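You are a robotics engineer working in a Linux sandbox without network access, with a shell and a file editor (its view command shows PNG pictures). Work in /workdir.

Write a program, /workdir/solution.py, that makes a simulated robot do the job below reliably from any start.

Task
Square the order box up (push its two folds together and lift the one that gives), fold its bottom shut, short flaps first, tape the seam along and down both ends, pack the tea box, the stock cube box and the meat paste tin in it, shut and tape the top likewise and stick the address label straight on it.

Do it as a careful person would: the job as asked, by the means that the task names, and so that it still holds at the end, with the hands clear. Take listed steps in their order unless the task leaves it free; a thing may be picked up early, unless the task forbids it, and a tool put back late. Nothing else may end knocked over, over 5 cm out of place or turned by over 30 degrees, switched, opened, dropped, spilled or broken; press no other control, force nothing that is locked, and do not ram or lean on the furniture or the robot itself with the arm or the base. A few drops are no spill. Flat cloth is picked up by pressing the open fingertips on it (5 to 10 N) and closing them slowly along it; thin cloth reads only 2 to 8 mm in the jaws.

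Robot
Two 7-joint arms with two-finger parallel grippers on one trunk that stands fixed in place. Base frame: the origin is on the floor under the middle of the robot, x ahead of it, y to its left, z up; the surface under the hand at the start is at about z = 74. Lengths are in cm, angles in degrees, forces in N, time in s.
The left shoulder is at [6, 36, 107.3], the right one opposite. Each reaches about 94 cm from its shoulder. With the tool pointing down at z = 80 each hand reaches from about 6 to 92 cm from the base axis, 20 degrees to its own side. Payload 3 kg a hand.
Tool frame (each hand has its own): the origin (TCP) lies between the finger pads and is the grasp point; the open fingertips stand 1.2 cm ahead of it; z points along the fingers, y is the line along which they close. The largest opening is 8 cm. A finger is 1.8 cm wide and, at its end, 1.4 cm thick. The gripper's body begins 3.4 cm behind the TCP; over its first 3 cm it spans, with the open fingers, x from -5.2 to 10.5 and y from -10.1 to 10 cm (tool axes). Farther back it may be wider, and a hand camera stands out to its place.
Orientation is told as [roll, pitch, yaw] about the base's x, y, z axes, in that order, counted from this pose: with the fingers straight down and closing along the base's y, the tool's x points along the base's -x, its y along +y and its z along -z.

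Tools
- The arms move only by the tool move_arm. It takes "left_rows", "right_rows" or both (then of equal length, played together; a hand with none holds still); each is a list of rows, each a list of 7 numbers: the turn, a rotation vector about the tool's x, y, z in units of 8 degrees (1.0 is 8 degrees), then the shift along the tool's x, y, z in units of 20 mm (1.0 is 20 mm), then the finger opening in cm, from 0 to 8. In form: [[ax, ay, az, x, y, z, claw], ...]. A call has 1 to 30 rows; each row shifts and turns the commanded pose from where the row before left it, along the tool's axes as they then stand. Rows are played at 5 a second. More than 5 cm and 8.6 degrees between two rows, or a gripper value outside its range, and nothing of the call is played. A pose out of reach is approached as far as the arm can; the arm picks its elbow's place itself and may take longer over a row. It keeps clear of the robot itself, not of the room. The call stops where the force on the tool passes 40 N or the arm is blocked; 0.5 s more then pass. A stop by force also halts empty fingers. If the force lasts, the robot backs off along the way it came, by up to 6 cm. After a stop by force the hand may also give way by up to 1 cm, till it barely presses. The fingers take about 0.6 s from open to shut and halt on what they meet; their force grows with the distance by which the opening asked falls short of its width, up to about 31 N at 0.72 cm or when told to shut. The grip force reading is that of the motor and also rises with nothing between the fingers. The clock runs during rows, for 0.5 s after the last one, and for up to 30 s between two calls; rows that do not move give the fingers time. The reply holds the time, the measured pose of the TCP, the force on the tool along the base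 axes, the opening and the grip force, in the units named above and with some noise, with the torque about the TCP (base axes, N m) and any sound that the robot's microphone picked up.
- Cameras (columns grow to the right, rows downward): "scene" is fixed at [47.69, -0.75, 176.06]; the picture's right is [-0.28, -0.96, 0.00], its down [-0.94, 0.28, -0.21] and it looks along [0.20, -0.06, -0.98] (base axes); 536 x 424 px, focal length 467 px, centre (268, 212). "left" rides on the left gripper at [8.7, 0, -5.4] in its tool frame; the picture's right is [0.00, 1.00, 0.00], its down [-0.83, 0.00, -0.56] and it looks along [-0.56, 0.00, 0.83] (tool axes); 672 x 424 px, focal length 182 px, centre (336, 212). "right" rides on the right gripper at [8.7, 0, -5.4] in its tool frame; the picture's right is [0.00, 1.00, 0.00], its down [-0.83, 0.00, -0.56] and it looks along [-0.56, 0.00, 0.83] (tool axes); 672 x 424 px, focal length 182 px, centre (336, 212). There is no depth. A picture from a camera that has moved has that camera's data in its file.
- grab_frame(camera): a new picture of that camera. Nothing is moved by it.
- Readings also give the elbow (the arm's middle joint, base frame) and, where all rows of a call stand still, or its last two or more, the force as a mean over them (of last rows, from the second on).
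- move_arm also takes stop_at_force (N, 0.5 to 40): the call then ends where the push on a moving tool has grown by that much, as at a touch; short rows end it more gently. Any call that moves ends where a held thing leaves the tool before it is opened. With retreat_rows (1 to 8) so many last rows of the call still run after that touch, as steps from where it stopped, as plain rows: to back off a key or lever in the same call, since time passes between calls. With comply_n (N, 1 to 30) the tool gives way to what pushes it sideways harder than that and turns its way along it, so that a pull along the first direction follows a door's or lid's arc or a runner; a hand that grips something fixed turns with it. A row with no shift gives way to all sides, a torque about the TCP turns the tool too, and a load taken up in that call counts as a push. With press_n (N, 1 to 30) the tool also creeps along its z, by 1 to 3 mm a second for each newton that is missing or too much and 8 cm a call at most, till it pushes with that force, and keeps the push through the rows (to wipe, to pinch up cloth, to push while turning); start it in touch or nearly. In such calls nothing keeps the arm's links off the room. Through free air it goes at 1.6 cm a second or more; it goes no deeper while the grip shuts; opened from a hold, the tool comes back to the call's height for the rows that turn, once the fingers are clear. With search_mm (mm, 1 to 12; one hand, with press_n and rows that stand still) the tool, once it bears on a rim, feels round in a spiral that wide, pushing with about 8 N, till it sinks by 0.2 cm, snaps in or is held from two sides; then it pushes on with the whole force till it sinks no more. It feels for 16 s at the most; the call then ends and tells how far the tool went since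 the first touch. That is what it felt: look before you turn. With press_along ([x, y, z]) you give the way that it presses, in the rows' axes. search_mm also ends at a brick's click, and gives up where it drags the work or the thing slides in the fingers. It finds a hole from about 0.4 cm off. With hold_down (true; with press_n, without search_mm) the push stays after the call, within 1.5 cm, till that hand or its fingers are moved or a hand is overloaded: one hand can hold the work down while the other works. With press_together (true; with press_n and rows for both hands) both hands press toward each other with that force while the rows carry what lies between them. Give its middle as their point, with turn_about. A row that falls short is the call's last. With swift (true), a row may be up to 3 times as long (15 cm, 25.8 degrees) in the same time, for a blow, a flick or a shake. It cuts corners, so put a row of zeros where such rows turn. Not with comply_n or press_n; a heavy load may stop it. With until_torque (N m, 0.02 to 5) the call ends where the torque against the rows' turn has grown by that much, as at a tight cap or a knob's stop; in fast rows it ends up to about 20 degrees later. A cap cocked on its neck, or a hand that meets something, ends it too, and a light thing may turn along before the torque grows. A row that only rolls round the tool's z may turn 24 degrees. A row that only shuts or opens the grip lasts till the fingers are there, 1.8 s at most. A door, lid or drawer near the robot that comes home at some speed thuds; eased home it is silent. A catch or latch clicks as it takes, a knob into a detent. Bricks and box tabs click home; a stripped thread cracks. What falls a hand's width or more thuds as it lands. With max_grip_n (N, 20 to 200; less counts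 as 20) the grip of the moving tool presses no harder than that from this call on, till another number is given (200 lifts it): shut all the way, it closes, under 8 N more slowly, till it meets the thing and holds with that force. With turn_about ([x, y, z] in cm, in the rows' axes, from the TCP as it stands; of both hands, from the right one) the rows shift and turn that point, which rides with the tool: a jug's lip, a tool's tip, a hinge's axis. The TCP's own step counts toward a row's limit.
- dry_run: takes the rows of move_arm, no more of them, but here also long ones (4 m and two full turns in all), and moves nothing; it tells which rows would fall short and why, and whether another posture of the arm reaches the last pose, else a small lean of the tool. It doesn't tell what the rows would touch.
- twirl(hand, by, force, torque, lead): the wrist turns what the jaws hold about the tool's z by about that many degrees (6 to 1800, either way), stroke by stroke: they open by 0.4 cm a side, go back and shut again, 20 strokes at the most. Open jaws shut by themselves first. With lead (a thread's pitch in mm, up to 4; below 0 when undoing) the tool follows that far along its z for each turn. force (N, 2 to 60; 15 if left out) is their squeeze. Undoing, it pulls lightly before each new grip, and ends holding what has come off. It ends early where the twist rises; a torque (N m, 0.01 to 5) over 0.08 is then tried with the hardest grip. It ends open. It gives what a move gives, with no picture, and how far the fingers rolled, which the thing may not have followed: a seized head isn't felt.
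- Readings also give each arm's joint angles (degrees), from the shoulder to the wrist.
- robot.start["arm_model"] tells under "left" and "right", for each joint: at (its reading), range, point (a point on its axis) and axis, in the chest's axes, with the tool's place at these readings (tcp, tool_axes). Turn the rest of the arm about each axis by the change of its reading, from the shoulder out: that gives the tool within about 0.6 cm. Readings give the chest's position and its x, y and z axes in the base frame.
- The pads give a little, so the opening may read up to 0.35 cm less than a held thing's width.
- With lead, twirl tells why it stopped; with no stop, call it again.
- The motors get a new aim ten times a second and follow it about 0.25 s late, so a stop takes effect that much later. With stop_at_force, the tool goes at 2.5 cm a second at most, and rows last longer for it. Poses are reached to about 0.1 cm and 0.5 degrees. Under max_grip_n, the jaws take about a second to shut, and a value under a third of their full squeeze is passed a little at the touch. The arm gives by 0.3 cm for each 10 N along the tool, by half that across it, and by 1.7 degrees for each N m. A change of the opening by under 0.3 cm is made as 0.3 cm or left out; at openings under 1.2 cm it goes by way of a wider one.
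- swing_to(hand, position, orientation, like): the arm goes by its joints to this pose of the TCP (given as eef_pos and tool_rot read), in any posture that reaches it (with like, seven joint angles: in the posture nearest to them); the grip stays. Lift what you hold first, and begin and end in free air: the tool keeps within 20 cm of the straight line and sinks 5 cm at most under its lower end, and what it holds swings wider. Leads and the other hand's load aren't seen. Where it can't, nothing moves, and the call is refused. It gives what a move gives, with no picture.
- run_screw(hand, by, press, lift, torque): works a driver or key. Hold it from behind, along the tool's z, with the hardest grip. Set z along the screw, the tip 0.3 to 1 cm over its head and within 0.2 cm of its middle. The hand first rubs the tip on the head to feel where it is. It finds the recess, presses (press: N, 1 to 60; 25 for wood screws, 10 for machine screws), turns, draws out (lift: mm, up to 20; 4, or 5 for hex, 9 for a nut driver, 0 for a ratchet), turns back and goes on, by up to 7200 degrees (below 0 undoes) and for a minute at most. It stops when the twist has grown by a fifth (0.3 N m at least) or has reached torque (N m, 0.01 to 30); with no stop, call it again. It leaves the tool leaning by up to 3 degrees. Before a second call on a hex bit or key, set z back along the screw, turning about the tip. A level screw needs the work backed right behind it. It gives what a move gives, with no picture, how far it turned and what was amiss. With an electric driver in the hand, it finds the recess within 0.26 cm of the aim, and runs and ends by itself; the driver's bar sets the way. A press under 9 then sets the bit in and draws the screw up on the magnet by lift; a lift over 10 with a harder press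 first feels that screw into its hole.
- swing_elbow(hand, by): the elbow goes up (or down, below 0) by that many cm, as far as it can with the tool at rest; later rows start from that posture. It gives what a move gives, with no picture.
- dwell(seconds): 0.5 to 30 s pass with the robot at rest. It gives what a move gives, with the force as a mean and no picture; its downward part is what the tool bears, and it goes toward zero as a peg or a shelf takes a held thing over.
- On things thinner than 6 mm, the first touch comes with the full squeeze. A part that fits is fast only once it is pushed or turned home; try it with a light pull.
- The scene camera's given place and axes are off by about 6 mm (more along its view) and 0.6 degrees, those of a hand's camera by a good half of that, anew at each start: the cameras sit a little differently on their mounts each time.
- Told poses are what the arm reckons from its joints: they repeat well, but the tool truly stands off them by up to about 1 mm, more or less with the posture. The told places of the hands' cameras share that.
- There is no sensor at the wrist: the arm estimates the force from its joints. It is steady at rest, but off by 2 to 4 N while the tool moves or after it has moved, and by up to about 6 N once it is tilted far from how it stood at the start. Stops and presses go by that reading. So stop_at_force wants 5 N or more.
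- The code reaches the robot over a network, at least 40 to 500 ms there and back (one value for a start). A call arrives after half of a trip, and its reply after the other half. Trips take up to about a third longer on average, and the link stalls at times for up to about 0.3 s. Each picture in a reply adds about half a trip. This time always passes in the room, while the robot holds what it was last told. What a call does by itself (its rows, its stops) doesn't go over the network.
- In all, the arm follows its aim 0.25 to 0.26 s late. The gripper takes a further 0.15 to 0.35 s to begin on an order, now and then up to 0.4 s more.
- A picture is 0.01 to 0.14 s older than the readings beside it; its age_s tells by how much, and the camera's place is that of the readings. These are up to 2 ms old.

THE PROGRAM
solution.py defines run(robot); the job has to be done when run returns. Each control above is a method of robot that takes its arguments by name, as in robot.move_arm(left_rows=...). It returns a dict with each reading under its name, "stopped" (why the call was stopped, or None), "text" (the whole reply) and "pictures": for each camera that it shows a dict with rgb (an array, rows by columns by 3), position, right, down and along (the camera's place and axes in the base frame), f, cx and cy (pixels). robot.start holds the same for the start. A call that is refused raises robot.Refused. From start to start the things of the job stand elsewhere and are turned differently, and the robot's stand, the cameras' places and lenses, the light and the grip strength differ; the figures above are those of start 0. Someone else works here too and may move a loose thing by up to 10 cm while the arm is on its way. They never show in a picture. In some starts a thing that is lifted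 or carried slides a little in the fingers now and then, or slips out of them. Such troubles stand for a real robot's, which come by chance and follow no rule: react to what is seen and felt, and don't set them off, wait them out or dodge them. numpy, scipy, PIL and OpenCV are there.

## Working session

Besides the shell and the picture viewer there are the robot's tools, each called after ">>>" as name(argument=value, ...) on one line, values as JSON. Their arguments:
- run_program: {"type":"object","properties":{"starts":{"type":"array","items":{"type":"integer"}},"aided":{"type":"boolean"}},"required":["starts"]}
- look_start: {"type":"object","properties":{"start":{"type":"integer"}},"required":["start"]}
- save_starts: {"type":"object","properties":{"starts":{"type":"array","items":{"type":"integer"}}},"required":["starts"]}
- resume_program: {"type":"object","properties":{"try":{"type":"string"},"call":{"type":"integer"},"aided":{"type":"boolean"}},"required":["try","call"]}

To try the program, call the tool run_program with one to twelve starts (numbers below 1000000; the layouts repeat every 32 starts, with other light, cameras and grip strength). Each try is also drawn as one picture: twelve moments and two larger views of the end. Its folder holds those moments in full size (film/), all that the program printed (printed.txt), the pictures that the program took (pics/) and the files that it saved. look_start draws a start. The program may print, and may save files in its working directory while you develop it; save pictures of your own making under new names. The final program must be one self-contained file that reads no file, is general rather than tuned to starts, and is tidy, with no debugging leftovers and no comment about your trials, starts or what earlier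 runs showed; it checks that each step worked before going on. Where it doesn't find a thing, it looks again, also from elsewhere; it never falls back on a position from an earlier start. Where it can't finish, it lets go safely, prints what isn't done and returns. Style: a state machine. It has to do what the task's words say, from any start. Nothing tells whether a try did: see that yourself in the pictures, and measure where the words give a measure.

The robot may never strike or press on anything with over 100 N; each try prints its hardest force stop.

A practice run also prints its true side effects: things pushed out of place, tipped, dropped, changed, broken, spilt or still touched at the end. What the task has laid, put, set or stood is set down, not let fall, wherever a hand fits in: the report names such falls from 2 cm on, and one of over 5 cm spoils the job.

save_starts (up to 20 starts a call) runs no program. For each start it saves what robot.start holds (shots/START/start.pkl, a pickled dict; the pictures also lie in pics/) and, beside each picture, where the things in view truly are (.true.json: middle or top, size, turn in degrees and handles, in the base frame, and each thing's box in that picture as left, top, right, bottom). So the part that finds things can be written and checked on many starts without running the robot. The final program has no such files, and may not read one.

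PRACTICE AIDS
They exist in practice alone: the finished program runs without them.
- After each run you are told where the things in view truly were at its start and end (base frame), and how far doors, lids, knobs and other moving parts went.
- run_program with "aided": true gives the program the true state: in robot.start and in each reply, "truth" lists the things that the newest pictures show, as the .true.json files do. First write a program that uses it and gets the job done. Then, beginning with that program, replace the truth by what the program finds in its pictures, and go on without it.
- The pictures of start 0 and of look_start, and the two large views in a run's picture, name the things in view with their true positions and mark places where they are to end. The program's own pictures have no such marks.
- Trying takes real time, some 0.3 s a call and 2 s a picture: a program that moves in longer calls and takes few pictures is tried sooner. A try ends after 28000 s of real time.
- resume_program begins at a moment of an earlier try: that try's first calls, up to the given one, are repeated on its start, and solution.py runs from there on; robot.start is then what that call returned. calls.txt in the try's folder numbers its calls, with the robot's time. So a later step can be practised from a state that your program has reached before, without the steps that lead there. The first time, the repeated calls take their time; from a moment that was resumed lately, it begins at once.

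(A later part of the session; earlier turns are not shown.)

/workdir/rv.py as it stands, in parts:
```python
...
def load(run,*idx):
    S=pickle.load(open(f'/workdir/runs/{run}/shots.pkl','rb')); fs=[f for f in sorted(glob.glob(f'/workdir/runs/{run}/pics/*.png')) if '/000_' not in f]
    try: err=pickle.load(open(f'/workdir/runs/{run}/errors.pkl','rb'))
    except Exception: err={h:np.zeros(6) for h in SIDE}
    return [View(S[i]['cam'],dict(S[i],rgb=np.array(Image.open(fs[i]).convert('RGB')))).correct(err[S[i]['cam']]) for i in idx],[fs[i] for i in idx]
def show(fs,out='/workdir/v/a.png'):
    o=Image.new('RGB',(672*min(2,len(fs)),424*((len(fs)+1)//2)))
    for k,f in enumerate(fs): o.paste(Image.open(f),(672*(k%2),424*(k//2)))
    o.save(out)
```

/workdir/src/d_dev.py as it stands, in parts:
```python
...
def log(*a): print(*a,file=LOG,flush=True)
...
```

```bash
cd /workdir; ls runs/088_start55 | head -50; ls runs/088_start55/film; cat rv.py; for s in 55 63 45 33 42 61 62; do echo "--- $s"; grep -n "^==\|SETBACK\|SHORT" runs/088_start$s/log.txt | tr '\n' ';' | cut -c1-2200; echo; done
```

```text
calls.txt
errors.pkl
film
film.png
log.txt
pics
printed.txt
shots.pkl
solution.py
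state_0.pkl
state_108.pkl
state_167.pkl
state_175.pkl
state_18.pkl
state_195.pkl
state_217.pkl
state_239.pkl
state_245.pkl
state_277.pkl
state_298.pkl
state_312.pkl
state_331.pkl
state_36.pkl
state_368.pkl
state_405.pkl
state_44.pkl
state_465.pkl
state_474.pkl
state_493.pkl
state_59.pkl
state_75.pkl
state_89.pkl
00_0s.png
01_34s.png
02_68s.png
03_110s.png
04_164s.png
05_234s.png
06_294s.png
07_409s.png
08_566s.png
09_736s.png
10_818s.png
11_950s.png
import pickle,glob
from PIL import Image
for f in ('a_base','b_vision','c_job'): exec(open(f'/workdir/src/{f}.py').read())
def load(run,*idx):
    S=pickle.load(open(f'/workdir/runs/{run}/shots.pkl','rb')); fs=[f for f in sorted(glob.glob(f'/workdir/runs/{run}/pics/*.png')) if '/000_' not in f]
    try: err=pickle.load(open(f'/workdir/runs/{run}/errors.pkl','rb'))
    except Exception: err={h:np.zeros(6) for h in SIDE}
    return [View(S[i]['cam'],dict(S[i],rgb=np.array(Image.open(fs[i]).convert('RGB')))).correct(err[S[i]['cam']]) for i in idx],[fs[i] for i in idx]
def show(fs,out='/workdir/v/a.png'):
    o=Image.new('RGB',(672*min(2,len(fs)),424*((len(fs)+1)//2)))
    for k,f in enumerate(fs): o.paste(Image.open(f),(672*(k%2),424*(k//2)))
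    o.save(out)
--- 55
1:== calibrate call 0 t0;9:== survey call 18 t16;22:== square call 36 t28;31:== square call 44 t44;46:== stand_on_end call 59 t83;63:== fold_short_flaps call 75 t116;78:== fold_long_flaps call 89 t148;98:== tape call 108 t189;157:== inspect_tape call 167 t305;164:== turn_upright call 175 t314;185:== pack call 195 t357;207:== pack call 217 t400;229:== pack call 239 t441;235:== pack call 245 t447;267:== fold_short_flaps call 277 t502;284:   SHORT left by 2.5 q [15, 47, 35, 90, -32, 53, -38] elbow [31.0,24.0,124.0] every row is in reach;285:   SHORT right by 2.4 q [-3, 41, 15, 93, -13, 48, -63] elbow [33.0,-35.0,126.0] every row is in reach;286:SETBACK the short flaps jammed;290:== fold_short_flaps call 298 t538;305:== fold_long_flaps call 312 t566;325:== tape call 331 t603;359:SETBACK the long flaps could not be held down;363:== tape call 368 t669;397:SETBACK the long flaps could not be held down;401:== tape call 405 t733;461:== inspect_tape call 465 t847;469:== label call 474 t860;488:== smooth_label call 493 t896;

--- 63
1:== calibrate call 0 t0;9:== survey call 18 t16;22:== square call 36 t28;31:== square call 44 t41;46:== stand_on_end call 59 t80;59:== fold_short_flaps call 71 t108;74:== fold_long_flaps call 85 t138;94:== tape call 104 t177;153:== inspect_tape call 163 t288;212:SETBACK the seam needed another strip of tape;216:== inspect_tape call 226 t405;223:== turn_upright call 234 t414;240:== pack call 250 t454;262:== pack call 272 t495;275:SETBACK the jaws missed the meat paste tin;279:== pack call 288 t517;293:SETBACK the meat paste tin slipped from the jaws;297:== pack call 305 t538;319:== pack call 327 t577;341:== fold_short_flaps call 349 t617;366:== fold_long_flaps call 373 t660;399:== tape call 405 t726;460:== inspect_tape call 466 t839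;522:SETBACK the seam needed another strip of tape;526:== inspect_tape call 532 t962;534:== label call 541 t974;553:== smooth_label call 560 t1014;

--- 45
1:== calibrate call 0 t0;9:== survey call 18 t15;22:== square call 36 t27;31:== square call 44 t42;46:== stand_on_end call 59 t81;59:== fold_short_flaps call 71 t110;74:== fold_long_flaps call 85 t140;94:== tape call 104 t180;110:SETBACK the tape gun slipped from the jaws;114:== tape call 123 t206;125:   SHORT right by 9.5 q [-90, 87, 91, 118, -87, 90, -209] elbow [14.0,-68.0,109.0] right hand would fall short: row 1 (row 1: joint 7 at its end (1 is at the shoulder); short by 9.4 cm and 168.0 degrees; another posture of the arm reaches the last pose);126:SETBACK an arm did not reach its place;130:== tape call 138 t229;132:   SHORT right by 29.5 q [-78, 96, 121, 109, -86, 121, -209] elbow [20.0,-66.0,108.0] right hand would fall short: row 1 (row 1: joint 2, 7 at its end (1 is at the shoulder); short by 29.3 cm and 122.0 degrees; another posture of the arm reaches the last pose);208:== inspect_tape call 216 t399;215:== turn_upright call 224 t407;231:== pack call 239 t445;253:== pack call 261 t488;275:== pack call 283 t526;297:== fold_short_flaps call 305 t564;322:== fold_long_flaps call 329 t606;342:== tape call 348 t639;402:== inspect_tape call 408 t749;410:== label call 417 t761;429:   SHORT left by 6.6 q [65, 43, -36, 84, -164, -33, 109] elbow [21.0,14.0,126.0] left hand would fall short: row 1 (row 1: joint 5, 6 at its end (1 is at the shoulder); short by 6.5 cm and 0.0 degrees; another posture of the arm reaches the last pose);430:== smooth_label call 437 t797;432:   SHORT left by 26.3 q [67, 41, -38, 86, -163, -33, 112] elbow [21.0,14.0,127.0] left hand would fall short: row 1 (row 1: joint 5, 6 at its end (1 is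 at the shoulder); short by 25.2 cm and 93.0 degrees; another posture of the arm reaches the last pose);

--- 33
1:== calibrate call 0 t0;9:== survey call 18 t14;22:== square call 36 t25;31:== square call 44 t38;46:== stand_on_end call 59 t77;62:== fold_short_flaps call 74 t109;77:== fold_long_flaps call 88 t140;97:== tape call 107 t181;154:== inspect_tape call 164 t289;162:== turn_upright call 173 t303;181:== pack call 191 t344;197:SETBACK stopped in row 9 (right hand): the held thing left the tool; the commanded pose is now the measured one;201:== pack call 210 t370;224:== pack call 233 t414;246:== pack call 255 t453;258:== pack call 267 t473;280:== fold_short_flaps call 289 t512;305:== fold_long_flaps call 313 t553;325:== tape call 332 t587;367:SETBACK the tape did not take on the far end;371:== tape call 377 t672;390:SETBACK the box had to be slid back to its place;394:== tape call 402 t706;455:== inspect_tape call 463 t819;463:== label call 472 t831;482:== smooth_label call 491 t866;

--- 42
1:== calibrate call 0 t0;9:== survey call 18 t16;22:== square call 36 t30;31:== square call 44 t46;46:== stand_on_end call 59 t86;60:== fold_short_flaps call 72 t117;75:== fold_long_flaps call 86 t149;95:== tape call 105 t191;155:== inspect_tape call 165 t309;162:== turn_upright call 173 t320;181:== pack call 191 t364;193:== pack call 203 t385;215:== pack call 225 t426;238:== pack call 248 t471;250:== pack call 260 t489;272:== fold_short_flaps call 282 t529;297:== fold_long_flaps call 306 t575;328:== tape call 336 t642;399:== inspect_tape call 407 t789;404:== inspect_tape call 412 t796;412:== label call 421 t807;431:== smooth_label call 440 t845;

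--- 61
1:== calibrate call 0 t0;9:== survey call 18 t14;22:== square call 36 t27;31:== square call 44 t45;40:== square call 52 t57;55:== stand_on_end call 67 t96;69:== fold_short_flaps call 80 t125;84:== fold_long_flaps call 94 t154;104:== tape call 113 t195;163:== inspect_tape call 172 t307;170:== turn_upright call 180 t317;190:== pack call 199 t360;212:== pack call 221 t404;225:SETBACK the jaws missed the meat paste tin;229:== pack call 237 t426;251:== pack call 259 t464;263:== pack call 271 t484;285:== fold_short_flaps call 293 t522;310:== fold_long_flaps call 317 t568;330:== tape call 336 t602;389:== inspect_tape call 395 t716;397:== label call 404 t728;416:== smooth_label call 423 t764;

--- 62
1:== calibrate call 0 t0;9:== survey call 18 t21;22:== square call 36 t40;37:== stand_on_end call 51 t86;53:== fold_short_flaps call 66 t122;68:== fold_long_flaps call 80 t158;88:== tape call 99 t204;147:== inspect_tape call 158 t337;154:== turn_upright call 166 t351;172:== pack call 183 t398;194:== pack call 205 t448;208:SETBACK the meat paste tin slipped from the jaws;212:== pack call 222 t476;234:== pack call 244 t521;250:SETBACK stopped in row 6 (left hand): the held thing left the tool; the commanded pose is now the measured one;254:== pack call 263 t552;276:== fold_short_flaps call 285 t598;301:== fold_long_flaps call 309 t651;333:== tape call 340 t731;395:== inspect_tape call 402 t866;403:== label call 411 t883;422:== smooth_label call 430 t926;
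```

```bash
cd /workdir; sed -n 267,402p runs/088_start55/log.txt | cut -c1-230
```

```text
== fold_short_flaps call 277 t502
278 t506 l[49.0,8.4,38.8] F[-1,-1,-2] w7.98 r[49.0,-35.6,39.0] F[-4,1,0] w8.01  
   things tape[0.94,0.98]err[0.1,-0.2,-0.2] label[0.94,0.43]err[-0.2,0.6,89.8]
   BOX p76 open -> open[59.9,-13.5,12.9] [0.94,0.9][0.71,0.7] err[0.1,0.0,0.0] bbf90 fbf90 lbf90 lw88 rbf90 ([62.0, -21.9, 79.2], -167.0, 90)
281 t509 r[61.9,-21.9,24.9] F[-2,-1,2] w5.00  
282 t510 r[61.9,-21.8,16.9] F[-3,0,0] w5.00  
283 t512 r[61.9,-21.8,16.9] F[-2,0,1] w0.35 g30  
284 t515 r[59.8,-25.2,16.9] F[-2,2,2] w0.35 g29  
285 t517 r[59.7,-25.2,16.9] F[-2,1,0] w4.03  
286 t518 r[59.7,-25.2,24.9] F[-2,0,0] w4.03  
287 t520 r[61.0,-23.7,28.9] F[-2,0,-1] w4.03  
288 t522 l[49.0,3.6,39.0] F[1,-1,-1] w7.98 r[48.9,-40.4,38.9] F[-2,1,0] w8.01  
   things tape[0.97,0.98]err[0.1,-0.2,-0.1] label[0.97,0.59]err[-0.3,0.7,-90.0]
   BOX p78 open -> open[65.2,-18.2,-37.4] [0.98,0.93][0.5,0.7] err[0.2,0.3,0.6] bbf90 fbf90 lbf90 lw88 rbf90 ([59.8, -25.4, 79.2], 142.0, 90)
291 t527 l[50.2,-7.4,24.3] F[1,1,0] w7.98 r[80.3,-29.0,24.5] F[-3,0,0] w8.01  
292 t529 l[50.2,-7.3,19.4] F[0,-1,0] w7.98 r[80.3,-29.0,19.5] F[-1,0,1] w8.01  
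293 t534 l[56.3,-12.0,11.9] F[-2,2,1] w7.94 r[74.2,-24.3,11.7] F[0,-1,3] w7.94  
   SHORT left by 2.5 q [15, 47, 35, 90, -32, 53, -38] elbow [31.0,24.0,124.0] every row is in reach
   SHORT right by 2.4 q [-3, 41, 15, 93, -13, 48, -63] elbow [33.0,-35.0,126.0] every row is in reach
SETBACK the short flaps jammed
296 t535 l[56.3,-12.0,11.9] F[-2,2,2] w7.94  
297 t536 r[74.1,-24.3,11.8] F[0,-1,3] w7.94  
298 t538 l[56.2,-11.9,25.5] F[-1,-2,-3] w7.98 r[74.0,-24.1,25.5] F[-3,1,0] w8.01  
== fold_short_flaps call 298 t538
299 t541 l[49.0,3.8,38.9] F[1,-2,0] w7.98 r[49.0,-40.2,39.0] F[-3,0,1] w8.01  
   things tape[0.98,0.98]err[0.2,-0.2,-0.2] label[0.96,0.63]err[-0.2,0.6,89.8]
   BOX p80 open -> open[65.3,-18.1,-36.9] [0.86,0.9][0.73,0.95] err[0.1,0.4,1.1] bbf90 fbf90 lbf90 ltf47 lw88 rbf90 rtf46 ([59.8, -25.4, 79.2], 142.0, 90)
302 t546 l[50.1,-7.5,24.4] F[-2,0,-1] w7.98 r[80.3,-28.8,24.3] F[-3,1,0] w8.01  
303 t549 l[50.1,-7.4,19.5] F[-1,1,0] w7.98 r[80.3,-28.8,19.3] F[-2,0,2] w8.01  
304 t554 l[55.9,-11.9,9.6] F[4,-1,2] w8.01 r[74.4,-24.2,9.4] F[-7,3,4] w8.01  
305 t555 l[55.4,-11.6,9.1] F[4,-4,1] w8.01 r[74.9,-24.5,8.9] F[-6,3,3] w8.01  
306 t556 l[55.0,-11.3,8.7] F[4,-4,0] w8.01 r[75.3,-24.9,8.4] F[-6,5,2] w8.01  
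307 t557 l[54.6,-11.0,8.2] F[4,-4,0] w8.01 r[75.7,-25.2,8.0] F[-6,5,2] w8.01  
308 t558 l[54.1,-10.7,7.8] F[4,-4,-1] w8.01 r[76.2,-25.5,7.6] F[-7,3,2] w8.01  
309 t559 l[53.6,-10.3,7.5] F[4,-4,-1] w8.01 r[76.6,-25.9,7.3] F[-5,3,0] w8.01  
310 t562 l[53.6,-10.3,7.5] F[4,-4,0] w8.01 r[76.6,-25.9,7.3] F[-5,3,0] w8.01  
311 t564 l[54.6,-10.7,13.0] F[1,-1,-1] w7.98 r[75.8,-25.5,12.9] F[-5,0,0] w8.01  
312 t566 l[54.5,-10.8,24.6] F[1,0,-2] w7.98 r[75.8,-25.5,24.6] F[-2,0,1] w8.01  
== fold_long_flaps call 312 t566
313 t569 l[49.0,3.9,39.0] F[-1,-2,-2] w7.98 r[48.8,-40.0,39.0] F[-4,0,0] w8.01  
   things tape[0.96,0.98]err[0.2,-0.2,-0.1] label[0.96,0.63]err[-0.3,0.6,-89.7]
   BOX p82 short flaps shut -> short flaps shut[65.2,-18.1,-37.1] [0.87,0.95][0.87,0.91][0.47,0.48] err[0.1,0.4,0.8] bbf90 fbf90 lbf90 ltf94 lw88 rbf90 rtf92 ([59.8, -25.4, 79.2], 142.0, 90)
316 t573 r[60.0,-25.1,24.8] F[-3,1,-1] w5.00  
317 t574 r[60.1,-25.0,16.9] F[-4,-1,1] w5.00  
318 t576 r[60.1,-25.1,16.9] F[-3,-1,1] w0.32 g29  
319 t579 r[63.4,-26.9,16.8] F[-3,-1,-1] w0.32 g28  
320 t580 r[63.4,-26.9,16.8] F[-4,0,-1] w4.03  
321 t582 r[63.3,-26.9,24.9] F[-2,-1,0] w4.03  
322 t583 r[60.9,-25.8,28.8] F[-1,-1,1] w4.03  
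323 t585 l[49.0,3.7,39.0] F[0,-2,0] w7.98 r[49.1,-40.3,39.0] F[-3,0,0] w8.01  
   things tape[0.97,0.98]err[0.2,-0.2,-0.1] label[0.98,0.5]err[-0.3,0.7,89.6]
   BOX p84 short flaps shut -> short flaps shut[65.1,-18.3,-12.7] [0.88,0.94][0.93,0.88][0.5,0.71] err[0.2,0.1,0.1] bbf90 fbf90 lbf90 ltf94 lw88 rbf90 rtf92 ([63.3, -26.9, 79.2], 167.0, 90)
326 t590 l[67.9,-5.6,25.2] F[0,-1,-2] w5.18 r[62.2,-31.0,25.2] F[-3,0,2] w5.00  
327 t593 l[67.5,-7.0,17.0] F[1,-2,1] w5.18 r[62.5,-29.6,17.2] F[-3,0,1] w5.00  
328 t596 l[66.3,-12.8,14.2] F[1,2,7] w5.14 r[63.8,-23.9,14.3] F[-2,-3,7] w5.00  
329 t598 l[66.0,-14.0,12.0] F[-2,3,8] w4.90 r[64.1,-22.6,12.2] F[-2,-3,6] w5.00  
330 t601 l[66.7,-10.4,16.3] F[0,-1,-3] w4.90 r[63.2,-26.3,16.5] F[-2,0,-2] w5.00  
331 t603 l[67.5,-7.7,27.4] F[0,-1,-2] w4.90 r[62.6,-29.2,27.5] F[-4,-1,0] w5.00  
== tape call 331 t603
332 t606 l[49.0,3.7,39.0] F[1,0,-2] w7.98 r[49.0,-40.3,39.0] F[-2,0,0] w8.01  
   THING p86 tape gun [64.8,-66.1,12.8] [0.98,0.98][0.84,0.54] err[0.2,-0.2,-0.2] ([67.4, -63.5, 76.9], 13.0, 0)
335 t608 l[49.0,3.6,39.0] F[1,0,-2] w7.98 r[49.0,-40.3,39.1] F[-3,1,0] w8.01  
   things tape[0.94,0.98]err[0.2,-0.2,-0.3] label[0.97,0.63]err[-0.3,0.6,89.4]
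   BOX p88 long flaps ajar -> long flaps ajar[65.1,-18.4,-13.0] [0.92,0.84][0.53,0.6][0.77,0.63] err[0.2,0.0,-0.2] bbf90 btf45 fbf90 ftf44 lbf90 ltf94 lw88 rbf90 rtf92 ([63.3, -26.9, 79.2], 167.0, 90)
338 t613 r[59.0,-67.5,24.9] F[-4,1,1] w8.01  
   THING p90 tape gun [65.0,-65.9,13.1] [1.0] err[0.3,-0.0,0.1] ([67.4, -63.5, 76.9], 13.0, 0)
340 t614 r[63.0,-66.2,15.0] F[-4,0,-1] w8.01  
   THING p91 tape gun [64.7,-65.9,13.1] [0.93] err[0.0,0.0,0.1] ([67.4, -63.5, 76.9], 13.0, 0)
342 t616 r[64.7,-65.8,8.8] F[-2,-1,1] w5.00  
343 t620 r[64.7,-65.9,2.8] F[-4,0,0] w5.00  
344 t621 r[64.7,-65.9,2.8] F[-4,0,0] w2.20 g29  
345 t624 r[64.7,-66.0,20.8] F[-1,0,-4] w2.20 g29  
346 t630 r[62.6,-46.5,29.0] F[-4,-2,-4] w2.20 g29  
347 t632 r[81.0,-37.5,25.9] F[-5,0,-4] w2.20 g29  
348 t634 r[84.5,-22.9,25.9] F[-5,0,-4] w2.20 g29  
349 t636 l[60.2,-13.1,39.5] F[-2,-1,-2] w7.98  
   SLIP p92 ('[-0.0,0.0,-0.2]', np.float64(0.3)) [0.78] true [-0.2,0.0,-0.3] -0.2
351 t638 l[57.0,-16.6,22.0] F[0,0,-1] w7.98  
352 t641 l[57.1,-16.6,12.4] F[-1,1,12] w7.91  
353 t642 l[57.2,-16.6,12.3] F[-1,0,13] w7.88  
354 t643 l[57.2,-16.6,12.1] F[-1,0,13] w7.88  
355 t643 l[57.2,-16.6,11.9] F[-1,1,13] w7.84  
356 t644 l[57.2,-16.6,11.8] F[-1,2,15] w7.84  
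357 t645 l[57.2,-16.6,11.8] F[-2,2,17] w7.84  
358 t646 l[57.2,-16.6,11.8] F[-2,3,19] w7.84  
359 t647 l[57.2,-16.6,11.8] F[-3,3,20] w7.84  
360 t654 r[64.3,-61.4,22.6] F[-2,0,-4] w2.20 g29 L[-4,4,22]  
361 t656 r[64.8,-65.8,20.8] F[-2,0,-4] w2.20 g28 L[-3,4,21]  
362 t660 r[65.0,-65.9,4.1] F[-2,1,-5] w2.20 g29 L[-3,3,20]  
363 t661 r[65.0,-65.8,2.8] F[-2,0,3] w2.20 g29 L[-2,3,20]  
364 t663 r[65.0,-65.9,2.9] F[-3,0,-1] w5.00 L[-3,3,20]  
365 t665 r[65.0,-65.8,23.6] F[-2,1,0] w5.00 L[-2,3,20]  
SETBACK the long flaps could not be held down
366 t666 l[57.2,-16.6,11.8] F[-2,3,20] w7.84  
367 t667 r[65.1,-65.8,23.6] F[-2,2,-1] w6.51 L[-3,3,20]  
368 t669 l[57.1,-16.6,24.5] F[0,-1,-1] w7.98 r[65.1,-65.8,25.6] F[-3,0,-1] w6.51  
== tape call 368 t669
369 t672 l[49.2,3.6,39.0] F[-2,-2,-1] w7.98 r[49.0,-40.6,39.1] F[-5,1,-1] w8.01  
   THING p93 tape gun [65.6,-66.0,13.1] [0.98,0.98][0.9,0.61] err[0.1,-0.2,0.1] ([68.2, -63.4, 76.9], 13.0, 0)
372 t675 l[48.9,3.6,39.0] F[0,-2,-2] w7.98 r[49.0,-40.3,39.0] F[-3,0,0] w8.01  
   things tape[0.98,0.98]err[0.1,-0.2,0.1] label[0.95,0.68]err[-0.3,0.7,89.7]
   BOX p95 long flaps ajar -> long flaps ajar[65.1,-18.3,-13.0] [0.91,0.99][0.56,0.62][0.86,0.92] err[0.2,0.2,-0.2] bbf90 btf53 fbf90 ftf54 lbf90 ltf94 lw88 rbf90 rtf92 ([63.3, -26.9, 79.2], 167.0, 90)
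375 t679 r[59.8,-67.4,24.9] F[-2,-1,1] w8.01  
   THING p97 tape gun [65.7,-65.7,13.2] [0.99] err[0.3,0.0,0.2] ([68.2, -63.4, 76.9], 13.0, 0)
377 t680 r[63.9,-66.1,15.0] F[-3,2,-1] w8.01  
   THING p98 tape gun [65.4,-65.8,13.2] [0.92] err[0.0,0.0,0.2] ([68.2, -63.4, 76.9], 13.0, 0)
379 t682 r[65.4,-65.8,8.8] F[-3,0,1] w5.00  
380 t685 r[65.4,-65.8,2.8] F[-3,1,1] w5.00  
381 t686 r[65.4,-65.8,2.8] F[-4,1,1] w2.20 g29  
382 t689 r[65.4,-65.9,20.8] F[-2,1,-5] w2.20 g29  
383 t694 r[62.7,-46.5,29.1] F[-3,0,-5] w2.20 g29  
384 t696 r[81.0,-37.3,25.9] F[-5,1,-5] w2.20 g29  
385 t698 r[84.4,-22.7,25.8] F[-4,-1,-5] w2.20 g28  
386 t701 l[60.1,-13.0,39.7] F[0,-2,-3] w7.98  
   SLIP p99 ('[-0.0,0.0,-0.2]', np.float64(0.4)) [0.77] true [-0.1,0.0,-0.2] -0.1
388 t703 l[57.0,-16.3,21.9] F[1,0,-1] w7.98  
389 t706 l[57.0,-16.3,12.2] F[1,-2,8] w7.94  
390 t707 l[57.0,-16.3,12.0] F[-2,0,9] w7.91  
391 t708 l[57.0,-16.3,11.8] F[-3,1,11] w7.88  
392 t708 l[57.0,-16.3,11.8] F[-4,3,16] w7.88  
393 t709 l[57.0,-16.3,11.8] F[-4,4,18] w7.88  
394 t710 l[57.0,-16.3,11.8] F[-2,2,19] w7.88  
395 t711 l[57.0,-16.3,11.8] F[-2,2,19] w7.88  
396 t712 l[57.0,-16.3,11.8] F[-2,3,21] w7.88  
397 t718 r[64.4,-60.8,23.0] F[-3,0,-3] w2.20 g29 L[-2,2,20]  
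398 t721 r[64.9,-65.9,20.7] F[-2,0,-4] w2.20 g28 L[-2,3,21]  
399 t724 r[64.9,-65.8,4.3] F[-2,2,-3] w2.20 g28 L[-3,3,22]  
400 t726 r[64.9,-65.9,2.9] F[-2,0,-2] w2.20 g29 L[0,2,5] TOUCH 
401 t727 r[64.9,-65.9,2.8] F[-3,0,0] w5.00 L[0,2,5]  
402 t729 r[65.0,-65.8,23.9] F[-2,1,-2] w5.00 L[-1,4,6]  
SETBACK the long flaps could not be held down
403 t730 l[57.0,-16.3,12.1] F[0,3,6] w7.98  
404 t731 r[65.0,-65.8,24.0] F[-3,2,0] w6.51  
405 t733 l[57.1,-16.5,25.2] F[0,-2,-1] w7.98 r[65.0,-65.9,25.6] F[-2,1,0] w6.51  
== tape call 405 t733
406 t736 l[49.0,3.7,39.0] F[-1,0,0] w7.98 r[49.1,-40.3,39.1] F[-3,1,0] w8.01  
```

View /workdir/runs/088_start55/film.png

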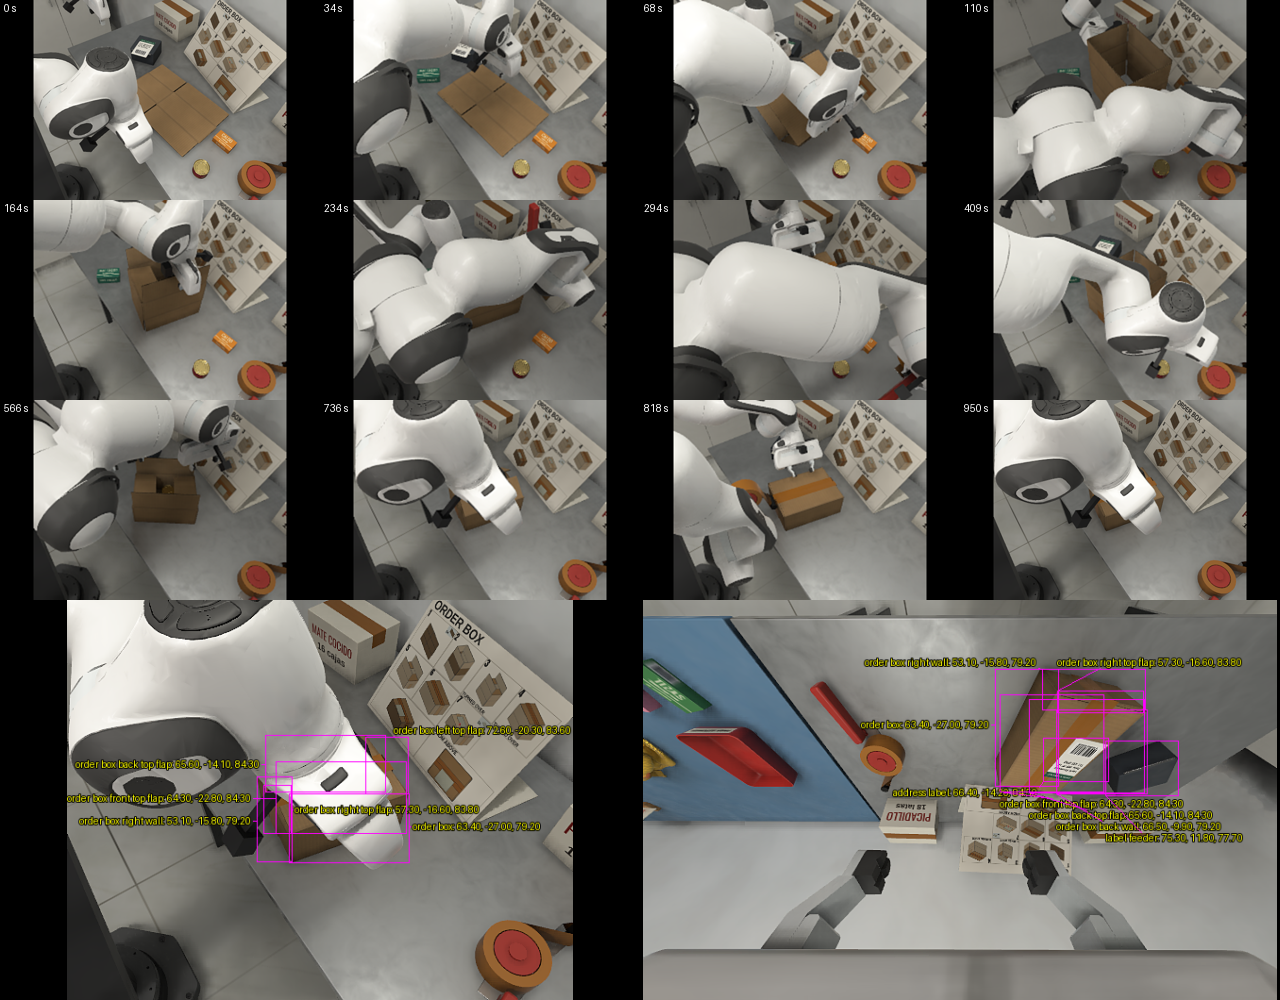

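```bash
cd /workdir; sed -n 110,222p runs/088_start63/log.txt | cut -c1-200 | grep -v "things\|THING"
```

```text
121 t206 r[81.2,-11.3,34.1] F[-6,0,-7] w2.20 g25  
122 t208 l[56.8,-2.2,47.8] F[0,2,-1] w8.01  
   SLIP p44 ('[-0.2,0.0,-0.0]', np.float64(0.3)) [0.78] true [-0.1,0.0,0.0] 0.2
124 t209 l[53.7,-5.7,30.2] F[0,1,0] w8.01  
125 t212 l[53.9,-5.8,20.6] F[0,1,12] w7.90  
126 t213 l[53.8,-5.8,20.4] F[0,2,14] w7.88  
127 t214 l[53.9,-5.8,20.2] F[0,2,15] w7.85  
128 t214 l[53.9,-5.8,20.2] F[0,2,18] w7.85  
129 t215 l[53.9,-5.8,20.2] F[-1,3,20] w7.85  
130 t216 l[53.9,-5.8,20.2] F[-1,3,21] w7.85  
131 t218 r[77.6,-10.6,30.6] F[-6,1,-6] w2.20 g25 L[-1,2,21]  
132 t222 r[75.3,-10.2,33.0] F[-3,0,-9] w2.40 g25 L[-2,2,22]  heard: rip
133 t225 r[75.2,-10.1,36.4] F[-5,0,-6] w2.29 g25 L[-1,2,22]  heard: rip
134 t228 r[73.0,-9.6,38.7] F[-5,1,-6] w2.20 g25 L[-1,2,21]  
135 t229 r[73.0,-9.6,38.4] F[-6,1,-6] w2.20 g25 L[-1,2,21]  
136 t230 r[73.0,-9.6,38.3] F[-6,1,-6] w2.20 g25 L[-1,2,21]  
137 t230 r[73.0,-9.6,38.1] F[-7,0,-2] w2.20 g26 L[0,2,21]  heard: rip
138 t231 r[73.0,-9.6,38.1] F[-7,0,1] w2.20 g25 L[-1,2,21]  
139 t233 r[67.4,-8.4,38.0] F[-5,1,2] w2.20 g25 L[-1,2,21]  heard: rip
140 t236 l[58.6,17.9,27.1] F[-1,1,-2] w8.01  
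141 t241 l[65.5,0.2,21.5] F[-1,-1,3] w6.01  heard: rip
142 t242 l[65.5,0.1,20.3] F[-2,0,8] w6.01  
143 t243 l[65.5,0.0,20.3] F[-2,0,13] w6.01  
144 t244 l[65.6,0.1,20.3] F[-2,0,19] w6.01  
145 t245 l[65.6,0.1,20.3] F[-1,1,21] w6.01  
146 t245 l[65.6,0.1,20.3] F[-1,1,21] w6.01  
147 t246 l[65.6,0.0,20.3] F[-2,0,22] w6.01  
148 t252 r[49.7,-4.7,37.9] F[-4,1,2] w2.20 g26 L[-2,1,22]  heard: rip, rip, rip, rip
149 t255 r[33.6,-1.5,26.7] F[-6,0,-1] w2.20 g25 L[0,0,21]  heard: rip
150 t258 r[31.8,-1.1,24.9] F[-5,1,-6] w2.20 g25 L[0,-1,23]  
151 t259 r[31.8,-1.1,24.9] F[-5,0,-6] w2.20 g26 L[0,-1,23]  
152 t262 r[32.2,-1.2,19.7] F[-12,2,-5] w2.20 g24 L[-1,0,22]  heard: snap, rip
153 t265 r[38.3,-2.5,27.4] F[-9,1,-6] w2.22 g24 L[-1,2,22]  
154 t266 r[39.6,-2.7,28.2] F[-10,2,-6] w2.22 g25 L[-1,2,22]  heard: snap
155 t268 r[34.7,-1.8,28.2] F[-7,1,-6] w2.22 g25 L[0,1,21]  
156 t271 r[39.0,-27.1,37.0] F[-6,2,-6] w2.20 g25 L[0,1,23]  
157 t278 r[63.3,-46.4,21.9] F[0,0,-5] w2.20 g25 L[0,0,24]  
158 t279 r[63.6,-47.5,21.2] F[0,0,-5] w2.20 g26 L[0,0,24]  
159 t282 r[63.3,-47.5,4.3] F[0,0,-4] w2.20 g25 L[-1,0,23]  
160 t284 r[63.5,-47.5,3.0] F[-1,0,-2] w2.20 g25 L[-2,0,4] TOUCH 
161 t285 r[63.5,-47.5,3.0] F[0,0,0] w4.99 L[-1,0,4]  
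162 t287 r[63.5,-47.5,24.0] F[0,0,0] w4.99 L[0,0,4]  
163 t288 l[65.6,0.2,30.8] F[0,1,0] w6.01  
== inspect_tape call 163 t288
164 t292 l[49.0,14.6,39.0] F[-2,0,-1] w8.01 r[49.0,-29.3,39.0] F[-1,0,-2] w8.01  
   BOX p45 shut -> shut[61.8,-7.4,-11.6] [0.6,0.89][0.66,0.89] err[0.2,0.2,-0.0] bbf90 fbf90 lbf90 lw88 rbf95 ([59.6, -16.0, 87.6], -12.0, 90)
169 t296 l[38.0,2.4,28.9] F[-2,0,2] w8.01  
171 t297 l[38.0,2.4,35.9] F[0,0,-2] w8.01  
   TAPE p47 False
172 t300 r[57.9,-48.5,25.0] F[0,-1,-2] w8.01  
174 t301 r[61.9,-47.9,14.9] F[-1,0,-2] w8.01  
176 t303 r[63.7,-47.5,8.9] F[1,0,0] w4.99  
177 t306 r[63.8,-47.4,2.9] F[1,1,1] w4.99  
178 t307 r[63.8,-47.4,2.9] F[0,1,2] w2.20 g25  
179 t310 r[63.8,-47.5,20.9] F[-1,0,-4] w2.20 g25  
180 t315 r[60.1,-35.6,29.0] F[-6,0,-7] w2.20 g25  
181 t317 r[78.2,-26.2,34.1] F[-8,1,-7] w2.20 g25  
182 t319 r[81.3,-11.4,34.1] F[-8,1,-7] w2.20 g25  
183 t321 l[56.9,-2.4,47.8] F[-1,1,-2] w8.01  
   SLIP p52 ('[-0.2,0.0,-0.1]', np.float64(0.4)) [0.8] true [-0.1,0.0,-0.0] 0.3
185 t323 l[53.5,-5.7,30.2] F[-2,2,0] w8.01  
186 t326 l[53.6,-5.7,20.2] F[2,2,7] w7.99  
187 t326 l[53.6,-5.7,20.2] F[2,2,12] w7.99  
188 t327 l[53.6,-5.7,20.2] F[0,3,17] w7.99  
189 t328 l[53.6,-5.8,20.2] F[0,3,20] w7.99  
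190 t329 l[53.6,-5.8,20.2] F[-1,3,22] w7.99  
191 t331 r[77.7,-10.6,30.4] F[-6,0,-7] w2.20 g25 L[-1,3,22]  
192 t335 r[75.4,-10.1,32.8] F[-3,-1,-7] w2.38 g25 L[-1,3,22]  heard: rip
193 t338 r[75.2,-10.0,36.3] F[-5,1,-7] w2.27 g25 L[-1,3,22]  heard: rip
194 t342 r[73.2,-9.6,38.6] F[-6,2,-7] w2.20 g25 L[-1,2,22]  
195 t343 r[73.2,-9.5,38.3] F[-6,2,-6] w2.20 g25 L[-1,2,22]  
196 t344 r[73.2,-9.6,38.1] F[-6,2,-6] w2.20 g25 L[-1,2,22]  
197 t344 r[73.2,-9.6,38.1] F[-5,2,0] w2.20 g25 L[0,2,22]  heard: rip
198 t345 r[73.2,-9.6,38.1] F[-5,2,1] w2.20 g25 L[0,2,22]  
199 t346 r[73.2,-9.6,38.1] F[-5,2,3] w2.20 g25 L[0,2,21]  
200 t348 r[67.7,-8.4,37.9] F[-4,1,3] w2.20 g25 L[0,2,21]  heard: rip
201 t351 l[58.5,17.9,27.3] F[2,-1,0] w8.01  
202 t356 l[65.4,0.1,21.5] F[2,1,3] w6.01  
203 t357 l[65.4,0.0,20.3] F[-1,0,8] w6.01  
204 t358 l[65.4,0.0,20.3] F[-2,0,14] w6.01  
205 t359 l[65.4,0.1,20.3] F[-2,0,18] w6.01  
206 t359 l[65.4,0.1,20.3] F[-1,0,20] w6.01  
207 t360 l[65.5,0.0,20.3] F[-1,1,22] w6.01  
208 t366 r[50.0,-4.7,37.9] F[-6,-1,4] w2.20 g25 L[-2,0,21]  heard: rip, rip, rip, rip, rip
209 t369 r[33.8,-1.3,26.4] F[-6,1,0] w2.20 g24 L[-1,-1,22]  heard: rip
210 t372 r[32.1,-0.9,24.7] F[-6,2,-5] w2.20 g25 L[-1,-1,22]  
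211 t373 r[32.1,-0.9,24.7] F[-6,2,-5] w2.20 g26 L[-1,-1,22]  
212 t376 r[32.2,-1.3,19.6] F[-12,4,-5] w2.20 g25 L[-1,-1,23]  heard: rip
213 t379 r[38.4,-2.5,27.5] F[-9,1,-7] w2.22 g25 L[-1,-1,23]  
214 t380 r[39.7,-2.8,28.3] F[-11,1,-6] w2.22 g25 L[-1,0,22]  heard: snap
215 t381 r[34.9,-1.8,28.3] F[-5,1,-8] w2.22 g25 L[-1,-1,22]  
216 t384 r[39.1,-27.2,37.0] F[-7,3,-6] w2.20 g25 L[-1,1,24]  
217 t391 r[63.3,-46.3,21.9] F[0,0,-5] w2.20 g25 L[-2,1,25]  
218 t392 r[63.6,-47.4,21.1] F[-1,1,-5] w2.20 g25 L[-1,1,25]  
219 t395 r[63.4,-47.5,4.3] F[0,1,-4] w2.20 g25 L[-2,1,25]  
220 t397 r[63.5,-47.6,2.9] F[-1,0,-3] w2.20 g25 L[-1,0,6] TOUCH 
221 t399 r[63.5,-47.5,2.9] F[-1,0,-1] w4.99 L[-1,0,6]  
222 t400 r[63.4,-47.5,24.0] F[0,0,-2] w4.99 L[-2,0,4]  
223 t401 l[65.5,0.1,30.8] F[-1,0,2] w6.01  
SETBACK the seam needed another strip of tape
224 t403 l[65.4,0.0,30.8] F[-1,2,2] w7.50  
225 t404 r[63.4,-47.5,24.0] F[0,0,-1] w6.49  
226 t405 l[65.4,0.1,33.9] F[0,0,-1] w7.50 r[63.4,-47.5,33.9] F[1,0,-2] w6.49  
== inspect_tape call 226 t405
227 t409 l[49.0,14.6,38.9] F[-1,1,1] w8.01 r[49.0,-29.4,39.1] F[-2,0,-1] w8.01  
   BOX p53 shut -> shut[61.9,-7.5,-11.4] [0.65,0.85][0.67,0.81] err[0.1,0.2,0.0] bbf90 fbf90 lbf90 lw88 rbf95 ([59.7, -16.0, 87.6], -11.0, 90)
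232 t413 l[38.1,2.3,28.9] F[0,-1,-2] w8.01  
234 t414 l[38.1,2.4,35.8] F[-1,1,0] w8.01  
   TAPE p55 True
```

```bash
cd /workdir; grep -n "TAPE" runs/088_start63/log.txt; python - <<'E'
from rv import *
v,fs=load('088_start63',49,57)
import re
L=open('runs/088_start63/log.txt').read()
ids=[int(x) for x in re.findall(r'TAPE p(\d+)',L)]
v,fs=load('088_start63',*[i+2 for i in ids])
show(fs)
E
sed -n '/== tape call 405/,/== inspect_tape call 466/p' runs/088_start63/log.txt | grep -v "^[0-9]* t[0-9]* l\|things\|THING" | cut -c1-160 | sed -n 10,32p
```

```text
159:   TAPE p47 False
222:   TAPE p55 True
467:   TAPE p105 False
533:   TAPE p113 True
421 t752 r[77.9,-28.0,25.8] F[-7,2,-8] w2.20 g25  hardest press of base, trunk or arm so far: 32 N
422 t754 r[81.2,-13.5,25.8] F[-7,0,-7] w2.20 g25  hardest press of base, trunk or arm so far: 32 N
   SLIP p102 ('[-0.3,0.0,0.1]', np.float64(1.0)) [0.8] true [-0.1,0.0,-0.0] 0.0
432 t766 r[77.5,-12.7,22.4] F[-7,1,-6] w2.20 g26 L[-3,3,21]  hardest press of base, trunk or arm so far: 32 N
433 t770 r[75.3,-12.3,24.8] F[-2,0,-8] w2.40 g25 L[-3,2,21]  heard: rip, snap, rip | hardest press of base, trunk or arm so far: 32 N
434 t774 r[75.2,-12.2,28.3] F[-6,1,-7] w2.27 g25 L[-3,3,21]  heard: rip | hardest press of base, trunk or arm so far: 32 N
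435 t777 r[73.1,-11.6,30.6] F[-7,1,-7] w2.20 g25 L[-2,2,21]  hardest press of base, trunk or arm so far: 32 N
436 t777 r[73.0,-11.6,30.3] F[-7,0,-6] w2.20 g25 L[-3,3,21]  hardest press of base, trunk or arm so far: 32 N
437 t778 r[73.0,-11.7,30.0] F[-6,1,-6] w2.20 g25 L[-3,3,22]  hardest press of base, trunk or arm so far: 32 N
438 t779 r[73.1,-11.6,29.9] F[-6,2,-6] w2.20 g25 L[-4,3,22]  hardest press of base, trunk or arm so far: 32 N
439 t780 r[73.0,-11.6,29.8] F[-6,2,-2] w2.20 g25 L[-3,3,21]  heard: rip | hardest press of base, trunk or arm so far: 32 N
440 t781 r[73.0,-11.6,29.8] F[-6,2,2] w2.20 g25 L[-2,2,21]  hardest press of base, trunk or arm so far: 32 N
441 t783 r[67.5,-10.3,29.7] F[-6,-1,1] w2.20 g25 L[-2,2,20]  heard: rip | hardest press of base, trunk or arm so far: 32 N
450 t802 r[50.0,-6.1,29.6] F[-6,1,2] w2.20 g24 L[0,0,21]  heard: rip, rip, rip, rip | hardest press of base, trunk or arm so far: 32 N
451 t806 r[34.0,-2.4,18.2] F[-8,0,-1] w2.20 g25 L[0,0,18]  heard: rip | hardest press of base, trunk or arm so far: 32 N
452 t808 r[32.2,-2.0,16.6] F[-7,3,-6] w2.20 g25 L[0,2,20]  hardest press of base, trunk or arm so far: 32 N
453 t810 r[32.0,-2.0,16.6] F[-7,2,-7] w2.20 g25 L[0,1,18]  hardest press of base, trunk or arm so far: 32 N
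454 t812 r[32.2,-1.9,11.4] F[-12,3,-6] w2.20 g25 L[-1,1,20]  heard: snap, rip | hardest press of base, trunk or arm so far: 32 N
455 t815 r[38.2,-3.3,19.3] F[-8,1,-8] w2.22 g24 L[1,-1,21]  hardest press of base, trunk or arm so far: 32 N
456 t816 r[39.6,-3.6,20.1] F[-8,2,-7] w2.22 g25 L[1,0,21]  hardest press of base, trunk or arm so far: 32 N
457 t817 r[40.5,-3.9,20.8] F[-10,2,-8] w2.22 g25 L[1,-1,20]  heard: snap | hardest press of base, trunk or arm so far: 32 N
458 t819 r[35.7,-2.8,20.6] F[-5,0,-7] w2.22 g25 L[0,0,21]  hardest press of base, trunk or arm so far: 32 N
459 t822 r[38.0,-28.0,28.7] F[-7,3,-8] w2.20 g25 L[-1,0,20]  hardest press of base, trunk or arm so far: 32 N
```

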